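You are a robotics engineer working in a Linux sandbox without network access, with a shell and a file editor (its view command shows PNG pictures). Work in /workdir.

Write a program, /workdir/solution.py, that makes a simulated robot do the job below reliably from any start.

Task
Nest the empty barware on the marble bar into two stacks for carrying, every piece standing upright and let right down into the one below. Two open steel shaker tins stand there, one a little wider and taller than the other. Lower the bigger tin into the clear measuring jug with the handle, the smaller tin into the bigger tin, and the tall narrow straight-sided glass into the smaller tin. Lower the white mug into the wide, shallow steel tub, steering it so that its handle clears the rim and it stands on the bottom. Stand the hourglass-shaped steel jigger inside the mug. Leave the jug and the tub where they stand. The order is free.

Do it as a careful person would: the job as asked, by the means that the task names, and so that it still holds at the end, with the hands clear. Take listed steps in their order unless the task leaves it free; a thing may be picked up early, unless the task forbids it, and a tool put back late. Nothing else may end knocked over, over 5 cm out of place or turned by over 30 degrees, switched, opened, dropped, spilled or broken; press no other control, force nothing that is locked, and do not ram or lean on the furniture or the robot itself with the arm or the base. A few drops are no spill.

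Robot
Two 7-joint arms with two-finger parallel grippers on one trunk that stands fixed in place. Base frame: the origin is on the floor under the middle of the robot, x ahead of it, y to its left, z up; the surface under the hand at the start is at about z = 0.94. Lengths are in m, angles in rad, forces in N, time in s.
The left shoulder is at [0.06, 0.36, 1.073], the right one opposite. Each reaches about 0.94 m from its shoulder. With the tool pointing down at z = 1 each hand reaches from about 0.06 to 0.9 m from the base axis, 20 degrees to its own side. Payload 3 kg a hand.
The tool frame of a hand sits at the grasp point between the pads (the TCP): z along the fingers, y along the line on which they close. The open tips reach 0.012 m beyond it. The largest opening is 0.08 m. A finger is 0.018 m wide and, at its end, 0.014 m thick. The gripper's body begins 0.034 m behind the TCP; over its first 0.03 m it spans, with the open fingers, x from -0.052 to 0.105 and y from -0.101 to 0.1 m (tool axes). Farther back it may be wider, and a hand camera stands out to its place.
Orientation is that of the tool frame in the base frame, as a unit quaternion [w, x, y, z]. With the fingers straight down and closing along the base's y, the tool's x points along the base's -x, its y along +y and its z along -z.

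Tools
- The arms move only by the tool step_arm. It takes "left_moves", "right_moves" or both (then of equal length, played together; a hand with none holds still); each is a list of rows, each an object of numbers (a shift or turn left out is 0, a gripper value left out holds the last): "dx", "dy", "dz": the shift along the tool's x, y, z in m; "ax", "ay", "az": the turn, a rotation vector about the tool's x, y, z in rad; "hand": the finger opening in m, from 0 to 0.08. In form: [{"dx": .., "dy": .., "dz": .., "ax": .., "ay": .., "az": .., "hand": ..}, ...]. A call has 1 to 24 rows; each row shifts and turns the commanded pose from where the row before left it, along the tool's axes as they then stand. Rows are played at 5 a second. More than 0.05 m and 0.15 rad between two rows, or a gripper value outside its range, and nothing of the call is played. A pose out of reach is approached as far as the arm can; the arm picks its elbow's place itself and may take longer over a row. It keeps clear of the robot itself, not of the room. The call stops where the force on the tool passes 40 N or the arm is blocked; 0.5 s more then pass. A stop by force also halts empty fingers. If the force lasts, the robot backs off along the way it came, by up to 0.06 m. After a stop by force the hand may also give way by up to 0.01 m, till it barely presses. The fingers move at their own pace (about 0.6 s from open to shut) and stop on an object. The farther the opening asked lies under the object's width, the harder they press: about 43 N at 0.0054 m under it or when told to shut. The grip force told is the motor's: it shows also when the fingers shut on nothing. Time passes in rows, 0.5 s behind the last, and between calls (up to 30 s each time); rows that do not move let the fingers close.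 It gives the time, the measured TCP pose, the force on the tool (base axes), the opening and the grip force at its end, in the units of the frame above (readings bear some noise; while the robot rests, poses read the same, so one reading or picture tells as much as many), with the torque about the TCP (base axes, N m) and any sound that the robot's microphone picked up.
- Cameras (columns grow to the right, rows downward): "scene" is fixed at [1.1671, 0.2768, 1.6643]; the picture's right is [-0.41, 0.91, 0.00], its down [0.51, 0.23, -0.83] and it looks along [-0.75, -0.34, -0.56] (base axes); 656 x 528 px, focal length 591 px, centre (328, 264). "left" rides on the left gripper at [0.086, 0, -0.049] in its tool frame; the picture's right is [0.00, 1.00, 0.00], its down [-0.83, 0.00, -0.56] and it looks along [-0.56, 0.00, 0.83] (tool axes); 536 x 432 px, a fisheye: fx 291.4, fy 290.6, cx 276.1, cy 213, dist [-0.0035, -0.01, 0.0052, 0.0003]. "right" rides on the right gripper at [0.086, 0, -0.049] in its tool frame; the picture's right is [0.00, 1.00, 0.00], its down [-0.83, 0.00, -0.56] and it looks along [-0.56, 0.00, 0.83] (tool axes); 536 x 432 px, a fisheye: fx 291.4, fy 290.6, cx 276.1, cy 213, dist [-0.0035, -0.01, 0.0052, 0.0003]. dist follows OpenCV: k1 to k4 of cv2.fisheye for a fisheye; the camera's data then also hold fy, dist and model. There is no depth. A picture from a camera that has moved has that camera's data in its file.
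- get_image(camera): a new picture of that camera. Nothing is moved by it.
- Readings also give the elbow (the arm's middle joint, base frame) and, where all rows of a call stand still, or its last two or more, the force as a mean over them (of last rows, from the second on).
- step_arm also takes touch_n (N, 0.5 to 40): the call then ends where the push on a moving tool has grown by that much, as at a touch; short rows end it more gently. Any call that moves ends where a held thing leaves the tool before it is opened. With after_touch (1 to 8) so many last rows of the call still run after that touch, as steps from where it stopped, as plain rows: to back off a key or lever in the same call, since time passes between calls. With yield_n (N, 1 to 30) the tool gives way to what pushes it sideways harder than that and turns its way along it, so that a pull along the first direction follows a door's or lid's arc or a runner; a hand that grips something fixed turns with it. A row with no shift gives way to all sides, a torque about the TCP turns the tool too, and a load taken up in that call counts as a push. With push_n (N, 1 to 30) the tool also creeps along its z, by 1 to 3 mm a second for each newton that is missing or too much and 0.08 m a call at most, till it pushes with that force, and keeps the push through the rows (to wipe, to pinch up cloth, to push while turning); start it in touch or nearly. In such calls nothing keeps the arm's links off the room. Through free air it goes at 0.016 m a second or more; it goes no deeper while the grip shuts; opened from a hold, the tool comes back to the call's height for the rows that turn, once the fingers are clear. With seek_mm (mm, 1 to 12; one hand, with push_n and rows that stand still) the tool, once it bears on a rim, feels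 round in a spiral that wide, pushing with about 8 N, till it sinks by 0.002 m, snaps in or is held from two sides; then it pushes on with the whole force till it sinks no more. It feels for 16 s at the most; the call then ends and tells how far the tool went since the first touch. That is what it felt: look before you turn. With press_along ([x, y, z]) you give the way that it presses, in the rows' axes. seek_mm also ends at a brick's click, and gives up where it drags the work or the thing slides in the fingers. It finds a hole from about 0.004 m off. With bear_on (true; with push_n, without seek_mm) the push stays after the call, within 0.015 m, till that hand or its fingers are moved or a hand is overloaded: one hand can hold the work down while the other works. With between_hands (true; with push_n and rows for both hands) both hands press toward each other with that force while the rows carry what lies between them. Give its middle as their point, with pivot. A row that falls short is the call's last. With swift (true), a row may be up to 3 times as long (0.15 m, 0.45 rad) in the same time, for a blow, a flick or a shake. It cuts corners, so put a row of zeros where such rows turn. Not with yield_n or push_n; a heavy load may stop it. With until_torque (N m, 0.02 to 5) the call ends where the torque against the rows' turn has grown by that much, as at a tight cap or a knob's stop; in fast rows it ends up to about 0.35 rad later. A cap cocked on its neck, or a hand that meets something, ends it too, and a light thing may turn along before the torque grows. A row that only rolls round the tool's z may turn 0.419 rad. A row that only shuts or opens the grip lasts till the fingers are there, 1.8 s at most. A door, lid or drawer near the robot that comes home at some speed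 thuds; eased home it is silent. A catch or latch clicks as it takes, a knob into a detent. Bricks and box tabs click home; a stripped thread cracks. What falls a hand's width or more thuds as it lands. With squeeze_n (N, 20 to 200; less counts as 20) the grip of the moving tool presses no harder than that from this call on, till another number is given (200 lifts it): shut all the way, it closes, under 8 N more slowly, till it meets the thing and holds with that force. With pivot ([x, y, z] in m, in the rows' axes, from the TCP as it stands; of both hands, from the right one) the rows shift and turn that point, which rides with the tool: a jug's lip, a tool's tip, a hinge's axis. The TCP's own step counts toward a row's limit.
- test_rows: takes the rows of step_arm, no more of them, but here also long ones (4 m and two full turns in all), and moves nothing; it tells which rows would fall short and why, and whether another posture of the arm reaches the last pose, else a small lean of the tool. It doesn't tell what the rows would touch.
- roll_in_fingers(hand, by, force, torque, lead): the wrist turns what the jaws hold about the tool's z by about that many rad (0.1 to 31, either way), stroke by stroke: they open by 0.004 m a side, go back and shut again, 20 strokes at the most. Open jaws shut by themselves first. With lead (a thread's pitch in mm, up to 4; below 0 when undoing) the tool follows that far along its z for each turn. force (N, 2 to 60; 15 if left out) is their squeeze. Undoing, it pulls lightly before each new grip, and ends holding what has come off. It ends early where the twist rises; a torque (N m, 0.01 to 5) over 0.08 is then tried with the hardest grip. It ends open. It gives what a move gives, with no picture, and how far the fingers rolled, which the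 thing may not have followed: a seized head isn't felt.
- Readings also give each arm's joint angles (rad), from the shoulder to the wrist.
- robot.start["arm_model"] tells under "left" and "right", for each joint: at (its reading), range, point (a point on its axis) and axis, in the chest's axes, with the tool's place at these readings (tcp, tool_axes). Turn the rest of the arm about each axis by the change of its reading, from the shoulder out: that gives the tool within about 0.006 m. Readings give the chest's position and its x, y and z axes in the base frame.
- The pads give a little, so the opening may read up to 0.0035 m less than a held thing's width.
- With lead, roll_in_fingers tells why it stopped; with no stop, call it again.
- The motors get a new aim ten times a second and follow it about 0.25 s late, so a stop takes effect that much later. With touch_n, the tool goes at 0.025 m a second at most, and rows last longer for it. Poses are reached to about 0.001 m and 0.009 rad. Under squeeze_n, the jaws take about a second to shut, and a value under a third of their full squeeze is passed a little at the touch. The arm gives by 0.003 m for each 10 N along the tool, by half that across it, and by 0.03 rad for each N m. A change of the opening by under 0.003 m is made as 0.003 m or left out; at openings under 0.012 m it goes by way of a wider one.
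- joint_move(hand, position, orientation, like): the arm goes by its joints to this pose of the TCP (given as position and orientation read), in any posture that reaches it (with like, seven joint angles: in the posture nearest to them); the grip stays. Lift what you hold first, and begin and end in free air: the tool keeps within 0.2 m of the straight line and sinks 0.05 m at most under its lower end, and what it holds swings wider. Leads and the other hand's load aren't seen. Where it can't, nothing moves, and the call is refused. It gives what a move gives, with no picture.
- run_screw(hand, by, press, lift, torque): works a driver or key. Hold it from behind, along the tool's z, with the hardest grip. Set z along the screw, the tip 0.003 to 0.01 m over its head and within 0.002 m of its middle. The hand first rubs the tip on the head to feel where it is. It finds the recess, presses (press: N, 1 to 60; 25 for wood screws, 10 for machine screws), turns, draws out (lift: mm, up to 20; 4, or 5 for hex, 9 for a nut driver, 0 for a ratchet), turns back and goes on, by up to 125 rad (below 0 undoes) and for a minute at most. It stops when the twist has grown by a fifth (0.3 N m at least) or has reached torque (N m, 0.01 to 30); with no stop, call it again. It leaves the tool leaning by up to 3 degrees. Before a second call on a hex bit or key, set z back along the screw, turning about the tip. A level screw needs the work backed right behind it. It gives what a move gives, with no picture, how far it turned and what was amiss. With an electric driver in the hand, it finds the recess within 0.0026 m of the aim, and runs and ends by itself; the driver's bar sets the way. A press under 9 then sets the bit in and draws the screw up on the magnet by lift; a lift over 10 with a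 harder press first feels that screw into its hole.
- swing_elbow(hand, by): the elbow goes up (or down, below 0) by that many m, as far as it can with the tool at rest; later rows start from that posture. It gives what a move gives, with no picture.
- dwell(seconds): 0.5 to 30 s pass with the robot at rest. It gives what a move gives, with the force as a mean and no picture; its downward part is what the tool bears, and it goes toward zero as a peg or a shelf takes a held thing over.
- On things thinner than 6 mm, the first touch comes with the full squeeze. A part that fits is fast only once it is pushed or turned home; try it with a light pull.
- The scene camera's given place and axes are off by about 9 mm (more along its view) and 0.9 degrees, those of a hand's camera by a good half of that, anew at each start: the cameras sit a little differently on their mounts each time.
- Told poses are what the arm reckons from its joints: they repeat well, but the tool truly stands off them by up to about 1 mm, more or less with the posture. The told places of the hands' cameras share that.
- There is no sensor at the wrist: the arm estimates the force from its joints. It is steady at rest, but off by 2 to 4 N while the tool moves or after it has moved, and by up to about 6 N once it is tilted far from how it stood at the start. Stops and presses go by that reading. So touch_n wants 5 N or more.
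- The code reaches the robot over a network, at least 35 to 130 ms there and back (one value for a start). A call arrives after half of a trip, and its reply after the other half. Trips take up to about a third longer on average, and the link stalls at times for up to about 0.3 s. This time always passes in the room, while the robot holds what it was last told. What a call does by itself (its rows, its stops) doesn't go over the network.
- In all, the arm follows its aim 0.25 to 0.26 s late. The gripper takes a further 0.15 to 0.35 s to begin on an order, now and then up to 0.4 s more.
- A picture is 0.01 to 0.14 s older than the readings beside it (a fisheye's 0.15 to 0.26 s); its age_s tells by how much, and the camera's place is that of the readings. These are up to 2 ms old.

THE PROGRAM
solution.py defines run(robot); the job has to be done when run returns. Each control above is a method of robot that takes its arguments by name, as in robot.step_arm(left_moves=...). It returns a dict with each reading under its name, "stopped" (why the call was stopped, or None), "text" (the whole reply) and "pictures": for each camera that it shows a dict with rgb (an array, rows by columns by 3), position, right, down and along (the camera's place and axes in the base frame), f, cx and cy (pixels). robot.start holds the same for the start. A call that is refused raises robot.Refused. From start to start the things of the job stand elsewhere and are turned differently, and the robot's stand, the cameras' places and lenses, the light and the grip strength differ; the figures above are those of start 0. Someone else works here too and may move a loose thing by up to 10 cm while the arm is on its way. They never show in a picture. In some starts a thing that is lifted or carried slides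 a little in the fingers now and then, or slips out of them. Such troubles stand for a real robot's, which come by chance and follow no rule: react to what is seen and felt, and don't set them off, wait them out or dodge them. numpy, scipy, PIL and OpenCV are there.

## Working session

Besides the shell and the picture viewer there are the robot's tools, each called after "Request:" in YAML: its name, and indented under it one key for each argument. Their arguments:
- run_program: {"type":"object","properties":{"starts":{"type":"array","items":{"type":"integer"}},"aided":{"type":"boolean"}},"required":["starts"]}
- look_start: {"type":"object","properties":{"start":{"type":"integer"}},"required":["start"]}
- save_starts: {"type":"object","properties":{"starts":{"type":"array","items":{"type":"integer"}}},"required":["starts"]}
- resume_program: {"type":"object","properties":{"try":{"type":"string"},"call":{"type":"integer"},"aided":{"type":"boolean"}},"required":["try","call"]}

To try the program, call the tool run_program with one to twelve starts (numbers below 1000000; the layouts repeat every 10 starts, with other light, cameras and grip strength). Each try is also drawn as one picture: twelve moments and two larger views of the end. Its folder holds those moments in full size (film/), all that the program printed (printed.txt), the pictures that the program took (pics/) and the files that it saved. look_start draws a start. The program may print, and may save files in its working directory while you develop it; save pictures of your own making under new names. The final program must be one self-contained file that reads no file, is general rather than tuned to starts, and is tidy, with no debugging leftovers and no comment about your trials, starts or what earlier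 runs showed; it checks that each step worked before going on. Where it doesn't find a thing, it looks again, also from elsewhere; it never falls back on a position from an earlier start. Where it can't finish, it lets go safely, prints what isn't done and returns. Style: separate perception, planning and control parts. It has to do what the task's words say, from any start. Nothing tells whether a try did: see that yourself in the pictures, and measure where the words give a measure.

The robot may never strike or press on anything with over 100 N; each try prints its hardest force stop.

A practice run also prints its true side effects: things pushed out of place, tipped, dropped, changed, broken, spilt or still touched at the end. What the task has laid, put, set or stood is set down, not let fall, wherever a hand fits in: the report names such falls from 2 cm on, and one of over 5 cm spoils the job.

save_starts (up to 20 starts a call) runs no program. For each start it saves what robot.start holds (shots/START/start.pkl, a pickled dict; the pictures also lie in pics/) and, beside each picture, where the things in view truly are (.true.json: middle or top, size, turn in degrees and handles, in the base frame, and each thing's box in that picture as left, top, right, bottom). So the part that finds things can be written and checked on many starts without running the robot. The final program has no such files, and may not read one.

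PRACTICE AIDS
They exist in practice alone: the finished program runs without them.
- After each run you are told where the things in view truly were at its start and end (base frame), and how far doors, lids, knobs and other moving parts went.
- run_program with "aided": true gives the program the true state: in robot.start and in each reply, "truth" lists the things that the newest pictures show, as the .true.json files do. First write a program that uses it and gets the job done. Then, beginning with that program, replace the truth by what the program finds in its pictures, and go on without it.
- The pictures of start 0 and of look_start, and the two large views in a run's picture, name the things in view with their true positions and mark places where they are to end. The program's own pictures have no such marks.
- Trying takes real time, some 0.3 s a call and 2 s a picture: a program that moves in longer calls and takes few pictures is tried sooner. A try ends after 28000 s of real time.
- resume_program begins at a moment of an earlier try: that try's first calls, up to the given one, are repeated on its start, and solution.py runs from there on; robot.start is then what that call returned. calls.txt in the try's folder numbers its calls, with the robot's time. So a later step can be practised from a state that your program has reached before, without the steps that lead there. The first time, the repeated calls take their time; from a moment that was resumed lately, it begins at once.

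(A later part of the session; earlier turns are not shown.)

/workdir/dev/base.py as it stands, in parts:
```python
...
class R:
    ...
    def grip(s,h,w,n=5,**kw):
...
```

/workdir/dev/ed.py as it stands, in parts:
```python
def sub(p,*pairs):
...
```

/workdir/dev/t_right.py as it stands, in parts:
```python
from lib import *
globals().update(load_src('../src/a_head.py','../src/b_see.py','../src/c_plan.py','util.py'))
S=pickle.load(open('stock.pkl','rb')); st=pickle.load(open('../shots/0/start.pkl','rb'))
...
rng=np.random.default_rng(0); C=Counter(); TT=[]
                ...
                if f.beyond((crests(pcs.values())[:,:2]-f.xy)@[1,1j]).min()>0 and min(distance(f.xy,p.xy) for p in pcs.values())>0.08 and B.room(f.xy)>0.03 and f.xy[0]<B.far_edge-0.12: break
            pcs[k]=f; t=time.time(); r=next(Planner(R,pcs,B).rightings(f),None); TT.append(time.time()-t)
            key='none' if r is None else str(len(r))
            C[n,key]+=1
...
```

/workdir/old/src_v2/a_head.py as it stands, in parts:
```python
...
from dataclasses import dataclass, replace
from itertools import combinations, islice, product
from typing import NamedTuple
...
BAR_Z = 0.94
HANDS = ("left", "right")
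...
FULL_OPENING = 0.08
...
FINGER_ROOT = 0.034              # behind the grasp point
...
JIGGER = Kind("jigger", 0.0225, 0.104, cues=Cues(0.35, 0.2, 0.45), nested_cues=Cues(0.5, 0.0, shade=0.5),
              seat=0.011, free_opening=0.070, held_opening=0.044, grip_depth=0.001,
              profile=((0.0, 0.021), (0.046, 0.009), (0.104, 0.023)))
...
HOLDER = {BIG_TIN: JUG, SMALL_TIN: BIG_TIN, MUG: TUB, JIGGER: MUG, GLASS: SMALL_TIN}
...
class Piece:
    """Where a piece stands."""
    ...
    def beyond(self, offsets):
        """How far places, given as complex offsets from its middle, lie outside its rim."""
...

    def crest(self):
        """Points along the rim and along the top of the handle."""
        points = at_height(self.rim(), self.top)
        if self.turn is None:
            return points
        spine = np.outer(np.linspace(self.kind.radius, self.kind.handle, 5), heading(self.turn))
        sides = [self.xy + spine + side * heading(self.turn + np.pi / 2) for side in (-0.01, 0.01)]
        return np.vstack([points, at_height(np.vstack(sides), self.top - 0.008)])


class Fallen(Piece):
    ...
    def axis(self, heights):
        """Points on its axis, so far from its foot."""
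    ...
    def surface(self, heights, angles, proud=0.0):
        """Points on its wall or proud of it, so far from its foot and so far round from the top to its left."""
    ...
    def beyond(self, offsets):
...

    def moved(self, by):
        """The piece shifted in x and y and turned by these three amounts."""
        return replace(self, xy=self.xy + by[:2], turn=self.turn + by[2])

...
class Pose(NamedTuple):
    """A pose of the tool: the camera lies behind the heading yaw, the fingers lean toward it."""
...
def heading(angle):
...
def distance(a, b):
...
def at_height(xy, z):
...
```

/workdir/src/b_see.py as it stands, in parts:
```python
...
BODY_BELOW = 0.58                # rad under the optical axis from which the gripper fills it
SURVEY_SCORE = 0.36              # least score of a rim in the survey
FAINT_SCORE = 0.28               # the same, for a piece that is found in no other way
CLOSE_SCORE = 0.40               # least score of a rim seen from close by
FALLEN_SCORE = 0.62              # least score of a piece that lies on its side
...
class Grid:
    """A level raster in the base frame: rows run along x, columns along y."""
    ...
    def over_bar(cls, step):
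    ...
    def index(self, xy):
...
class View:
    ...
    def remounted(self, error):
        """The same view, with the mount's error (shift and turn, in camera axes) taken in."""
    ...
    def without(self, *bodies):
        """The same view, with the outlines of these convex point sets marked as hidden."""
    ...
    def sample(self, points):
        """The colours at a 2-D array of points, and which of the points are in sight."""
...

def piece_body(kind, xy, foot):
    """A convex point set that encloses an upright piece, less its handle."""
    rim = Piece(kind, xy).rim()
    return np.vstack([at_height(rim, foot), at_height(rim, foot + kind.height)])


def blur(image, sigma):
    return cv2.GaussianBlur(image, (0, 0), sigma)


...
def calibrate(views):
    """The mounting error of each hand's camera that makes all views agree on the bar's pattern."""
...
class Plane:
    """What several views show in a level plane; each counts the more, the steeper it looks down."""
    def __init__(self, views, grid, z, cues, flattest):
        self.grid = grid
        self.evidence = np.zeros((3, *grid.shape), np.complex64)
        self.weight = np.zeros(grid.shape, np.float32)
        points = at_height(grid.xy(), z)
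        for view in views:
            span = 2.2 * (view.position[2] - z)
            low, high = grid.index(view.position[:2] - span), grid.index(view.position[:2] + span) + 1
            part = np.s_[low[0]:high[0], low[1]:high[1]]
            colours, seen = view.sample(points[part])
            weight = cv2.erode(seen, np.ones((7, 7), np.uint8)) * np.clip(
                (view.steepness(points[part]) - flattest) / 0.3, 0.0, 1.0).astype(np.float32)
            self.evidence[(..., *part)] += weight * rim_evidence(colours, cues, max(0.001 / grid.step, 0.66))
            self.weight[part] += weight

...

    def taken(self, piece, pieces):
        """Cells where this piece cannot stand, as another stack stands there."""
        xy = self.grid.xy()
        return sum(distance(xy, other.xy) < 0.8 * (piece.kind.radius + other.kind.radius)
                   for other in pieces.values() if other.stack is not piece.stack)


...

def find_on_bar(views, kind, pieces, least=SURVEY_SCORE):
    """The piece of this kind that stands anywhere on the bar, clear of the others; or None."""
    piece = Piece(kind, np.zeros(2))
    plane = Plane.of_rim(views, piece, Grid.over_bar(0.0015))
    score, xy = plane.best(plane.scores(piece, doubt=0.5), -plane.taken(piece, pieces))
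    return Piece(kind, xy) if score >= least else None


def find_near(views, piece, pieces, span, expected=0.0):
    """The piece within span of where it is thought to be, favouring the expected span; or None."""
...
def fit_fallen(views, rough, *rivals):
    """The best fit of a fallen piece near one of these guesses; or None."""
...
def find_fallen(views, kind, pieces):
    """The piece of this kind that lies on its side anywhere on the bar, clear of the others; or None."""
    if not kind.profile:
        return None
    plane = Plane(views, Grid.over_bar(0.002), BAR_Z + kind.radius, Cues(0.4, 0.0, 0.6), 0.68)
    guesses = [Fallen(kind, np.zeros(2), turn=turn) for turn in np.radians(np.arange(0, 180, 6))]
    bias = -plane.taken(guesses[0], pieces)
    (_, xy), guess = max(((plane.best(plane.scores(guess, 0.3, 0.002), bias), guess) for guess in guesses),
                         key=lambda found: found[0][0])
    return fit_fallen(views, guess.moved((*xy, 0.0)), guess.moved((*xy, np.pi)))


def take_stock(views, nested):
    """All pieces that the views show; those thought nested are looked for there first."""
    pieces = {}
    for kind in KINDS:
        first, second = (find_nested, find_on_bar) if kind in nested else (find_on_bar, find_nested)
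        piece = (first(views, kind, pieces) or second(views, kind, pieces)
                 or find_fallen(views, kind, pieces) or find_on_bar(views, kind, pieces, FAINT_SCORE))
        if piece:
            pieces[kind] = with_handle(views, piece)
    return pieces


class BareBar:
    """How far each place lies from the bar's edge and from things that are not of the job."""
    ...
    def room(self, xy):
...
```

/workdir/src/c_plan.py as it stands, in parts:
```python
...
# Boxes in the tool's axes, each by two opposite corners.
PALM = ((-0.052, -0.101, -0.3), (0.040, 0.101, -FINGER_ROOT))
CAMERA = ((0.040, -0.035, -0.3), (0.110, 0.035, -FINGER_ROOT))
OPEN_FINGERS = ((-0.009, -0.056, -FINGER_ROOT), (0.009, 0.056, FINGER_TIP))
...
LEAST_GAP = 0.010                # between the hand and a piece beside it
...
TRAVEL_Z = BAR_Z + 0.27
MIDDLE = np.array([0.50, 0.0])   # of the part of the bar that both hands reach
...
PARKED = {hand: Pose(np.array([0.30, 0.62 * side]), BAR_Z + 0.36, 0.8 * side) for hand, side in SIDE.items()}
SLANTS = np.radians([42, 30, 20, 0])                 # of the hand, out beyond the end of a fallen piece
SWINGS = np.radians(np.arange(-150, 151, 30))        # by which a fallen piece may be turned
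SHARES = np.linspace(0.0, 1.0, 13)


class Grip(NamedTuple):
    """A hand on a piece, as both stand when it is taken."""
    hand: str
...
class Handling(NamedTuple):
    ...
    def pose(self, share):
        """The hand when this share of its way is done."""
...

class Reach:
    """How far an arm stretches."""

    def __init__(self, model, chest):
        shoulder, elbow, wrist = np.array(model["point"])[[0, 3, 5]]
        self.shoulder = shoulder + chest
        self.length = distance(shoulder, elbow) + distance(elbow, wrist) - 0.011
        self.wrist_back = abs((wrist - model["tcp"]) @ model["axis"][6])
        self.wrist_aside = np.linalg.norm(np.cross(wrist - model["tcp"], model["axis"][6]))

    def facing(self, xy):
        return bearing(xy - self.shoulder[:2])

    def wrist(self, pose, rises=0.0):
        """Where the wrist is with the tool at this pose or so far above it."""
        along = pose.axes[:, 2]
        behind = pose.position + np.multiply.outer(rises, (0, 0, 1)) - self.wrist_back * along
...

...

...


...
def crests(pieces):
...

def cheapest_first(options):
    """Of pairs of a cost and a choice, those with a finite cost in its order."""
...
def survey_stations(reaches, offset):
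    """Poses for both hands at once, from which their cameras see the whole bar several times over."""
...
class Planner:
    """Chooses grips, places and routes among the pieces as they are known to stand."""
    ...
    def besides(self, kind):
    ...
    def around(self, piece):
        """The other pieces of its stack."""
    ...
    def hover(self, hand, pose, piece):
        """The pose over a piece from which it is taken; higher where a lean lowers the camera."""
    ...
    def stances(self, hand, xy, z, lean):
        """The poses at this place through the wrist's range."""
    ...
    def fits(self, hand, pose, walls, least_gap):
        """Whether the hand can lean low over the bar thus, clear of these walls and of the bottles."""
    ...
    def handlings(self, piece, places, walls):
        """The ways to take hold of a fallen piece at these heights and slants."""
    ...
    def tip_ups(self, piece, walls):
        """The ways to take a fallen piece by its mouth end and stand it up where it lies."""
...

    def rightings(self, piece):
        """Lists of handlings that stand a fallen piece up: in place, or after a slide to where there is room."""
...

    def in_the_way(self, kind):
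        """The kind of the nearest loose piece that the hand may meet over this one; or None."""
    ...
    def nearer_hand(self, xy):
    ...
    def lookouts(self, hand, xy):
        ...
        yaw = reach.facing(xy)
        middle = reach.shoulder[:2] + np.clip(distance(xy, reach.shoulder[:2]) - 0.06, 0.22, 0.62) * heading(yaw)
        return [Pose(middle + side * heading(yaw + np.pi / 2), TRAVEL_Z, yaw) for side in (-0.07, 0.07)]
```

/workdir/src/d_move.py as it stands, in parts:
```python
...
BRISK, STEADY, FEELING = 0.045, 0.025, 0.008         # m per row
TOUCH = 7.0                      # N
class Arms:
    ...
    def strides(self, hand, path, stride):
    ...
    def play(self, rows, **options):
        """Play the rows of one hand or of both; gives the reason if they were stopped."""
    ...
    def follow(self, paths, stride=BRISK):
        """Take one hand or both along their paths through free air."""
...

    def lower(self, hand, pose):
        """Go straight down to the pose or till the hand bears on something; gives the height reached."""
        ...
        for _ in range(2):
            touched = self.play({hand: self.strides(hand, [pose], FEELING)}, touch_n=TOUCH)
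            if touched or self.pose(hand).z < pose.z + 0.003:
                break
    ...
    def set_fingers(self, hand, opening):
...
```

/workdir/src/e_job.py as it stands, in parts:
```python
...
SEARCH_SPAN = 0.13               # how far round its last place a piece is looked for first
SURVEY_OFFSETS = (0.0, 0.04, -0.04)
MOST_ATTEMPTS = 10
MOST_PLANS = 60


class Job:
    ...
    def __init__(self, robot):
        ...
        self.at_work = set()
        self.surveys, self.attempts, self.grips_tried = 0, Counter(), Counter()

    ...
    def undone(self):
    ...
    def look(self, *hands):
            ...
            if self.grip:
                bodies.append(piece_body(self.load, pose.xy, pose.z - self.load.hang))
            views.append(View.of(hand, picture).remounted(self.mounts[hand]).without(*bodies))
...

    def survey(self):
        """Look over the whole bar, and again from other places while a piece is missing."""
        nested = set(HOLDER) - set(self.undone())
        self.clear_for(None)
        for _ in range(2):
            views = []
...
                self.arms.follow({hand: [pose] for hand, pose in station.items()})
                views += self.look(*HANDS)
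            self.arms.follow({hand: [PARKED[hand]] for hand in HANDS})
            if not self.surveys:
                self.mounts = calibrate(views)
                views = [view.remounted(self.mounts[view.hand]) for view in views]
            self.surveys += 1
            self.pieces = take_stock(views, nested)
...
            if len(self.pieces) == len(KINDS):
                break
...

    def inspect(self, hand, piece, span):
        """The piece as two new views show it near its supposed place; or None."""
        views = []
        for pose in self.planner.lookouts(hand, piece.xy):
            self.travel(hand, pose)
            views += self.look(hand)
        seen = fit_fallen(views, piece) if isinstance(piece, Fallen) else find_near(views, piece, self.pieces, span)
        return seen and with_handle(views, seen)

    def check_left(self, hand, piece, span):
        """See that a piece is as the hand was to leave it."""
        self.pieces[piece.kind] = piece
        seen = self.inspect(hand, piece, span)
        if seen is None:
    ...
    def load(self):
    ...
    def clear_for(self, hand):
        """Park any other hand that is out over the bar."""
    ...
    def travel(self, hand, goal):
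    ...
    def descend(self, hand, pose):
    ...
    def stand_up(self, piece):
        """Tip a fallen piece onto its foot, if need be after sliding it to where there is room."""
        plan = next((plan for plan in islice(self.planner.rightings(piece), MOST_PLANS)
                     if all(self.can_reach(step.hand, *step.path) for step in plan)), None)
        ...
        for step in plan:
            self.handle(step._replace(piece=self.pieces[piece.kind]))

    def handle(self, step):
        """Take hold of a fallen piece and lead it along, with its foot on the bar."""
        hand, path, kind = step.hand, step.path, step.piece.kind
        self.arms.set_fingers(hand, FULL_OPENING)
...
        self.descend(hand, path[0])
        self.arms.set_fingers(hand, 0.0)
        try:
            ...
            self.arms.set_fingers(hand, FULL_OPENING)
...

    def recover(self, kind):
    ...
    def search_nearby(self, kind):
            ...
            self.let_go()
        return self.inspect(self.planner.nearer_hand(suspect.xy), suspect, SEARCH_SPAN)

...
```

View /workdir/v/r.png

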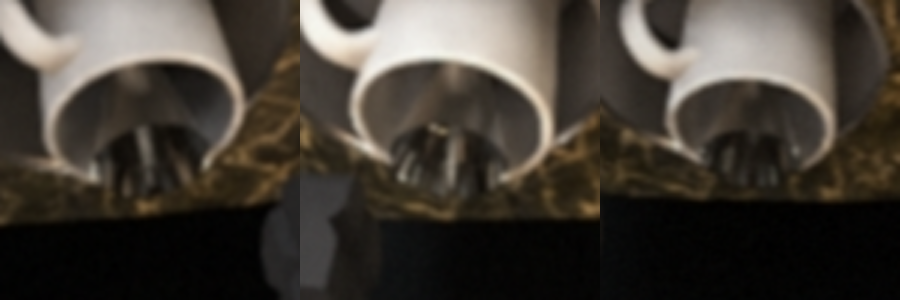

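```bash
cd /workdir && python3 - <<'E'
import sys,re; sys.path.insert(0,'dev')
from ed import sub
s=open('src/c_plan.py').read()
a=s.index('    def rightings'); b=s.index('    def in_the_way')
s=s[:a]+'''    def holds(self, piece, walls):
        """The ways to take hold of a fallen piece: about its middle, or at either end."""
        height, end = piece.kind.height, piece.kind.end_grip
        return self.handlings(piece, [(0.44 * height, 0.0), *product([end], -SLANTS[::-1]),
                                      *product([height - end], SLANTS[::-1])], walls)

    def slides(self, piece, walls):
        """Pairs of a slide to where there is room and a tip-up there, the handiest first."""
        holds = self.holds(piece, walls)
        shifts = Grid.around((0, 0), 0.25, 0.05).xy().reshape(-1, 2)
        slides = cheapest_first((0.5 * np.hypot(*shift) + 0.05 * abs(swing) + distance(piece.xy + shift, MIDDLE),
                                 np.append(shift, swing)) for shift, swing in product(shifts, SWINGS))
        for _, slide in slides:
            if holds and slides_clear(piece, slide, walls):
                for tip_up, hold in product(islice(self.tip_ups(piece.moved(slide), walls), 1), holds):
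                    option = hold._replace(slide=slide)
                    if all(self.fits(option.hand, option.pose(share), walls, LEAST_GAP) for share in SHARES):
                        yield option, tip_up

    def nudges(self, piece, walls):
        """The ways to push a fallen piece, on a flank or an end, to where the jaws have room."""
        height = piece.kind.height
        touches = [(piece.surface(at, side, 0.018)[:2], -side)
                   for at, side in product((0.44 * height, 0.01, height - 0.01), (-np.pi / 2, np.pi / 2))]
        touches += [(piece.axis(-0.02)[:2], 0.0), (piece.axis(height + 0.02)[:2], np.pi)]
        for length, (xy, way) in product((0.06, 0.10, 0.14), touches):
            slide = np.append(length * heading(piece.turn + way), 0.0)
            if (slides_clear(piece, slide, walls) and self.bar.room(piece.moved(slide).xy) > piece.extent
                    and all(self.holds(piece.moved(share * slide), walls) for share in (0.8, 1.0))):
                for hand, lean in product(HANDS, NUDGE_LEANS):
                    options = (Nudge(piece, hand, pose, slide) for pose in self.stances(hand, xy, NUDGE_Z, lean))
                    yield from islice((option for option in options
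                                       if all(self.fits(hand, pose, walls, LEAST_GAP / 2) for pose in option.path)), 2)

    def rightings(self, piece):
        """Lists of steps that stand a fallen piece up; last, those that only make room for it."""
        walls = self.walls(piece.kind)
        return chain(zip(self.tip_ups(piece, walls)), islice(self.slides(piece, walls), MOST_PLANS),
                     zip(islice(self.nudges(piece, walls), MOST_PLANS)))

'''+s[b:]
open('src/c_plan.py','w').write(s)
sub('src/a_head.py',("import combinations,","import chain, combinations,"))
sub('src/c_plan.py',
("PALM = ((-0.052, -0.101, -0.3), (0.040, 0.101, -FINGER_ROOT))\nCAMERA = ((0.040,","PALM = ((-0.034, -0.102, -0.3), (0.034, 0.102, -FINGER_ROOT))\nCAMERA = ((-0.052,"),
("SHARES = np.linspace(0.0, 1.0, 13)\n","SHARES = np.linspace(0.0, 1.0, 13)\nNUDGE_LEANS = np.radians([0, 27, -45])\nNUDGE_Z = BAR_Z + 0.031\nMOST_PLANS = 30\n"),
('''class Reach:
''','''class Nudge(NamedTuple):
    """A push on a fallen piece with the shut fingers."""
    piece: Fallen
    hand: str
    start: Pose
    slide: np.ndarray

    @property
    def outcome(self):
        return self.piece.moved(self.slide)

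    @property
    def path(self):
        return [self.start._replace(xy=self.start.xy + share * self.slide[:2]) for share in SHARES[::3]]


class Reach:
'''),
('''def cheapest_first(''','''def slides_clear(piece, slide, walls):
    """Whether a fallen piece, moved by so much, keeps off these walls or at least comes no nearer."""
    track = [piece.moved(share * slide) for share in SHARES]
    gaps = [lying.beyond((walls[:, :2] - lying.xy) @ [1, 1j]).min() for lying in track]
    return min(gaps) > min(gaps[0] - 0.004, LEAST_GAP)


def cheapest_first('''),
('''        middle = reach.shoulder[:2] + np.clip(distance(xy, reach.shoulder[:2]) - 0.06, 0.22, 0.62) * heading(yaw)
        return [Pose(middle + side * heading(yaw + np.pi / 2), TRAVEL_Z, yaw) for side in (-0.07, 0.07)]
''','''        out = np.clip(distance(xy, reach.shoulder[:2]) - 0.06, 0.22, 0.75)
        middle, lean = reach.shoulder[:2] + out * heading(yaw), 3.5 * max(out - 0.66, 0.0)
        return [Pose(middle + side * heading(yaw + np.pi / 2), TRAVEL_Z, yaw, lean) for side in (-0.07, 0.07)]
'''))
sub('src/e_job.py',("MOST_PLANS = 60\n",""),("islice(self.planner.rightings(piece), MOST_PLANS)","self.planner.rightings(piece)"),
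('''            self.handle(step._replace(piece=self.pieces[piece.kind]))
''','''            step = step._replace(piece=self.pieces[piece.kind])
            if isinstance(step, Nudge):
                self.nudge(step)
            else:
                self.handle(step)
            self.check_left(step.hand, step.outcome, span=0.03)

    def approach(self, step, opening):
        self.arms.set_fingers(step.hand, opening)
        self.travel(step.hand, self.planner.hover(step.hand, step.path[0], step.piece))
        self.descend(step.hand, step.path[0])

    def nudge(self, step):
        self.approach(step, 0.0)
        self.arms.feel(step.hand, step.path[-1])
'''),
('''        self.arms.set_fingers(hand, FULL_OPENING)
        self.travel(hand, self.planner.hover(hand, path[0], step.piece))
        self.descend(hand, path[0])
''','''        self.approach(step, FULL_OPENING)
'''),
('''        self.check_left(hand, step.outcome, span=0.03)
''',''),
('''        """Look over the whole bar, and again from other places while a piece is missing."""
        nested = set(HOLDER) - set(self.undone())
        self.clear_for(None)
        for _ in range(2):
            views = []
            for station in survey_stations(self.arms.reaches, SURVEY_OFFSETS[self.surveys % len(SURVEY_OFFSETS)]):
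                self.arms.follow({hand: [pose] for hand, pose in station.items()})
                views += self.look(*HANDS)
            self.arms.follow({hand: [PARKED[hand]] for hand in HANDS})
            if not self.surveys:
                self.mounts = calibrate(views)
                views = [view.remounted(self.mounts[view.hand]) for view in views]
            self.surveys += 1
            self.pieces = take_stock(views, nested)
            self.planner = Planner(self.arms.reaches, self.pieces, BareBar(views, self.pieces.values()))
''','''        """Find all pieces; for a missing one look closely where it was, then from other places."""
        known = list(self.pieces.values())
        for _ in range(2):
            views = self.sweep()
            self.pieces = take_stock(views, {piece.kind for piece in known if piece.nested})
            self.planner = Planner(self.arms.reaches, self.pieces, BareBar(views, self.pieces.values()))
            for piece in known:
                if piece.kind not in self.pieces and (seen := self.inspect(piece, span=0.03)):
                    self.pieces[piece.kind] = seen
'''),
('''    def survey(self):''','''    def sweep(self):
        """Views of the whole bar; the first ones calibrate the cameras."""
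        self.clear_for(None)
        views = []
        for station in survey_stations(self.arms.reaches, SWEEP_OFFSETS[self.sweeps % len(SWEEP_OFFSETS)]):
            self.arms.follow({hand: [pose] for hand, pose in station.items()})
            views += self.look(*HANDS)
        self.arms.follow({hand: [PARKED[hand]] for hand in HANDS})
        self.sweeps += 1
        if self.sweeps > 1:
            return views
        self.mounts = calibrate(views)
        return [view.remounted(self.mounts[view.hand]) for view in views]

    def survey(self):'''),
("SURVEY_OFFSETS = ","SWEEP_OFFSETS = "),("self.surveys, self.attempts","self.sweeps, self.attempts"),
('''    def inspect(self, hand, piece, span):
        """The piece as two new views show it near its supposed place; or None."""
        views = []
''','''    def inspect(self, piece, span, hand=None):
        """The piece as two new views show it near its supposed place; or None."""
        hand, views = hand or self.planner.nearer_hand(piece.xy), []
'''),
('''        seen = fit_fallen(views, piece) if isinstance(piece, Fallen) else find_near(views, piece, self.pieces, span)
''','''        if isinstance(piece, Fallen):
            return fit_fallen(unveiled(views, self.planner.besides(piece.kind)), piece)
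        seen = find_near(views, piece, self.pieces, span, expected=0.005)
'''),
("self.inspect(hand, piece, span)","self.inspect(piece, span, hand)"),
("self.inspect(self.planner.nearer_hand(suspect.xy), suspect, SEARCH_SPAN)","self.inspect(suspect, SEARCH_SPAN)"))
sub('src/d_move.py',
('''            touched = self.play({hand: self.strides(hand, [pose], FEELING)}, touch_n=TOUCH)
            if touched or self''','''            if self.feel(hand, pose) or self'''),
('''    def lower(self, hand, pose):''','''    def feel(self, hand, pose):
        """Go slowly to the pose; True if a touch stopped the hand."""
        return bool(self.play({hand: self.strides(hand, [pose], FEELING)}, touch_n=TOUCH))

    def lower(self, hand, pose):'''))
sub('src/b_see.py',
("SURVEY_SCORE = 0.36              # least score of a rim in the survey\nFAINT_SCORE = 0.28               # the same, for a piece that is found in no other way\n",
"SURVEY_SCORE = 0.37              # least score of the smallest rim in the survey; a longer one needs less\n"),
(", pieces, least=SURVEY_SCORE):",", pieces):"),("if score >= least else","if score >= SURVEY_SCORE * np.sqrt(JIGGER.radius / kind.radius) else"),
('''        piece = (first(views, kind, pieces) or second(views, kind, pieces)
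                 or find_fallen(views, kind, pieces) or find_on_bar(views, kind, pieces, FAINT_SCORE))
''','''        piece = first(views, kind, pieces) or second(views, kind, pieces) or find_fallen(views, kind, pieces)
'''),
('''def blur(''','''def unveiled(views, pieces):
    """The views less what these pieces hide in them."""
    return [view.without(*(piece.body() for piece in pieces)) for view in views]


def blur('''),
('''        for view in views:
            colours, seen = view.without(*(piece_body(p.kind, p.xy, p.foot) for p in pieces)).sample(points)
''','''        for view in unveiled(views, pieces):
            colours, seen = view.sample(points)
'''),
('''    for view in views:
        colours, seen = view.without(piece_body(piece.kind, piece.xy, piece.foot)).sample(points)
''','''    for view in unveiled(views, [piece]):
        colours, seen = view.sample(points)
'''),
('''def piece_body(kind, xy, foot):
    """A convex point set that encloses an upright piece, less its handle."""
    rim = Piece(kind, xy).rim()
    return np.vstack([at_height(rim, foot), at_height(rim, foot + kind.height)])


''',''),
('''    plane = Plane(views, Grid.over_bar(0.002)''','''    views = unveiled(views, pieces.values())
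    plane = Plane(views, Grid.over_bar(0.002)'''))
sub('src/a_head.py',
('''    def crest(self):
        """Points along the rim''','''    def body(self):
        """A convex point set that encloses it, less its handle."""
        return np.vstack([at_height(self.rim(), z) for z in (self.foot, self.top)])

    def crest(self):
        """Points along the rim'''),
('''    def moved(self, by):''','''    def body(self):
        return self.crest()

    def moved(self, by):'''))
sub('src/e_job.py',("piece_body(self.load, pose.xy, pose.z - self.load.hang))","self.grip.piece.body() + pose.position - self.grip.pose.position)"))
sub('dev/t_right.py',("str(len(r))","type(r[0]).__name__[0]+str(len(r))"),
("            pcs[k]=f;","""            d=rng.choice([-1,1])*0.003*heading(f.turn+np.pi/2)
            for _ in range(int(rng.exponential(15))):
                g=f.moved((*d,0))
                if g.beyond((crests(pcs.values())[:,:2]-g.xy)@[1,1j]).min()>0 and B.room(g.xy)>0.03 and g.xy[0]<B.far_edge-0.14: f=g
            pcs[k]=f;"""))
E
cd dev; python3 t_right.py 12 v;  timeout 300 python3 mock.py 10 0 0.02
```

```text
39 jigger [ 0.91   -0.1134] 336 edge 1.05 t 0.8 mid gap 0.236 mouth gap 0.232
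39 jigger [ 0.9039 -0.0174] 138 edge 1.05 t 0.7 mid gap 0.329 mouth gap 0.359
39 jigger [ 0.9177 -0.0654] 107 edge 1.05 t 0.5 mid gap 0.285 mouth gap 0.330
42 jigger [ 0.6966 -0.1335] 345 edge 1.01 t 0.7 mid gap 0.034 mouth gap 0.065
42 glass [0.3568 0.1575] 353 edge 1.01 t 0.8 mid gap 0.034 mouth gap 0.065
60 jigger [ 0.8353 -0.0408] 116 edge 0.98 t 0.6 mid gap 0.234 mouth gap 0.259
62 jigger [ 0.7798 -0.1453] 62 edge 1.02 t 0.2 mid gap 0.094 mouth gap 0.138
62 jigger [ 0.7091 -0.1665] 105 edge 1.02 t 0.5 mid gap 0.022 mouth gap 0.045
62 jigger [ 0.7155 -0.1775] 310 edge 1.02 t 0.6 mid gap 0.023 mouth gap 0.048
62 jigger [ 0.7323 -0.1537] 344 edge 1.02 t 0.7 mid gap 0.048 mouth gap 0.089
63 jigger [ 0.8788 -0.1422] 65 edge 1.02 t 0.3 mid gap 0.130 mouth gap 0.178
63 jigger [ 0.8758 -0.0917] 276 edge 1.02 t 0.4 mid gap 0.163 mouth gap 0.131
63 jigger [0.8328 0.1599] 275 edge 1.02 t 0.5 mid gap 0.364 mouth gap 0.320
63 jigger [0.8634 0.1181] 245 edge 1.02 t 0.5 mid gap 0.339 mouth gap 0.287
64 jigger [ 0.492  -0.1616] 78 edge 0.96 t 0.3 mid gap 0.026 mouth gap 0.057
64 jigger [ 0.443  -0.0978] 163 edge 0.96 t 0.9 mid gap 0.022 mouth gap 0.029
64 jigger [ 0.5512 -0.1518] 313 edge 0.96 t 0.7 mid gap 0.055 mouth gap 0.011
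64 jigger [ 0.5265 -0.1688] 217 edge 0.96 t 0.3 mid gap 0.050 mouth gap 0.021
65 jigger [ 0.7969 -0.2056] 234 edge 0.97 t 0.3 mid gap 0.095 mouth gap 0.044
65 jigger [ 0.8278 -0.177 ] 298 edge 0.97 t 0.2 mid gap 0.137 mouth gap 0.129
68 jigger [ 0.7697 -0.0904] 195 edge 1.02 t 0.9 mid gap 0.070 mouth gap 0.018
68 jigger [0.8449 0.0758] 121 edge 1.02 t 0.8 mid gap 0.222 mouth gap 0.237
68 jigger [ 0.7318 -0.0659] 162 edge 1.02 t 0.7 mid gap 0.045 mouth gap 0.020
69 jigger [ 0.926  -0.1526] 51 edge 1.05 t 0.4 mid gap 0.203 mouth gap 0.252
69 jigger [ 0.5002 -0.1883] 285 edge 1.05 t 0.6 mid gap 0.031 mouth gap 0.036
69 jigger [ 0.8628 -0.0518] 100 edge 1.05 t 0.7 mid gap 0.290 mouth gap 0.340
[(('glass', 'H1'), 41), (('glass', 'H2'), 88), (('glass', 'N1'), 2), (('glass', 'none'), 1), (('jigger', 'H1'), 3), (('jigger', 'H2'), 85), (('jigger', 'N1'), 19), (('jigger', 'none'), 25)] time mean 0.5 max 7.7
0.0 {'ok': 10, 'held': 0}
0.02 {'cannot': 4, 'held': 0, 'ok': 5, 'undone': 1}
```

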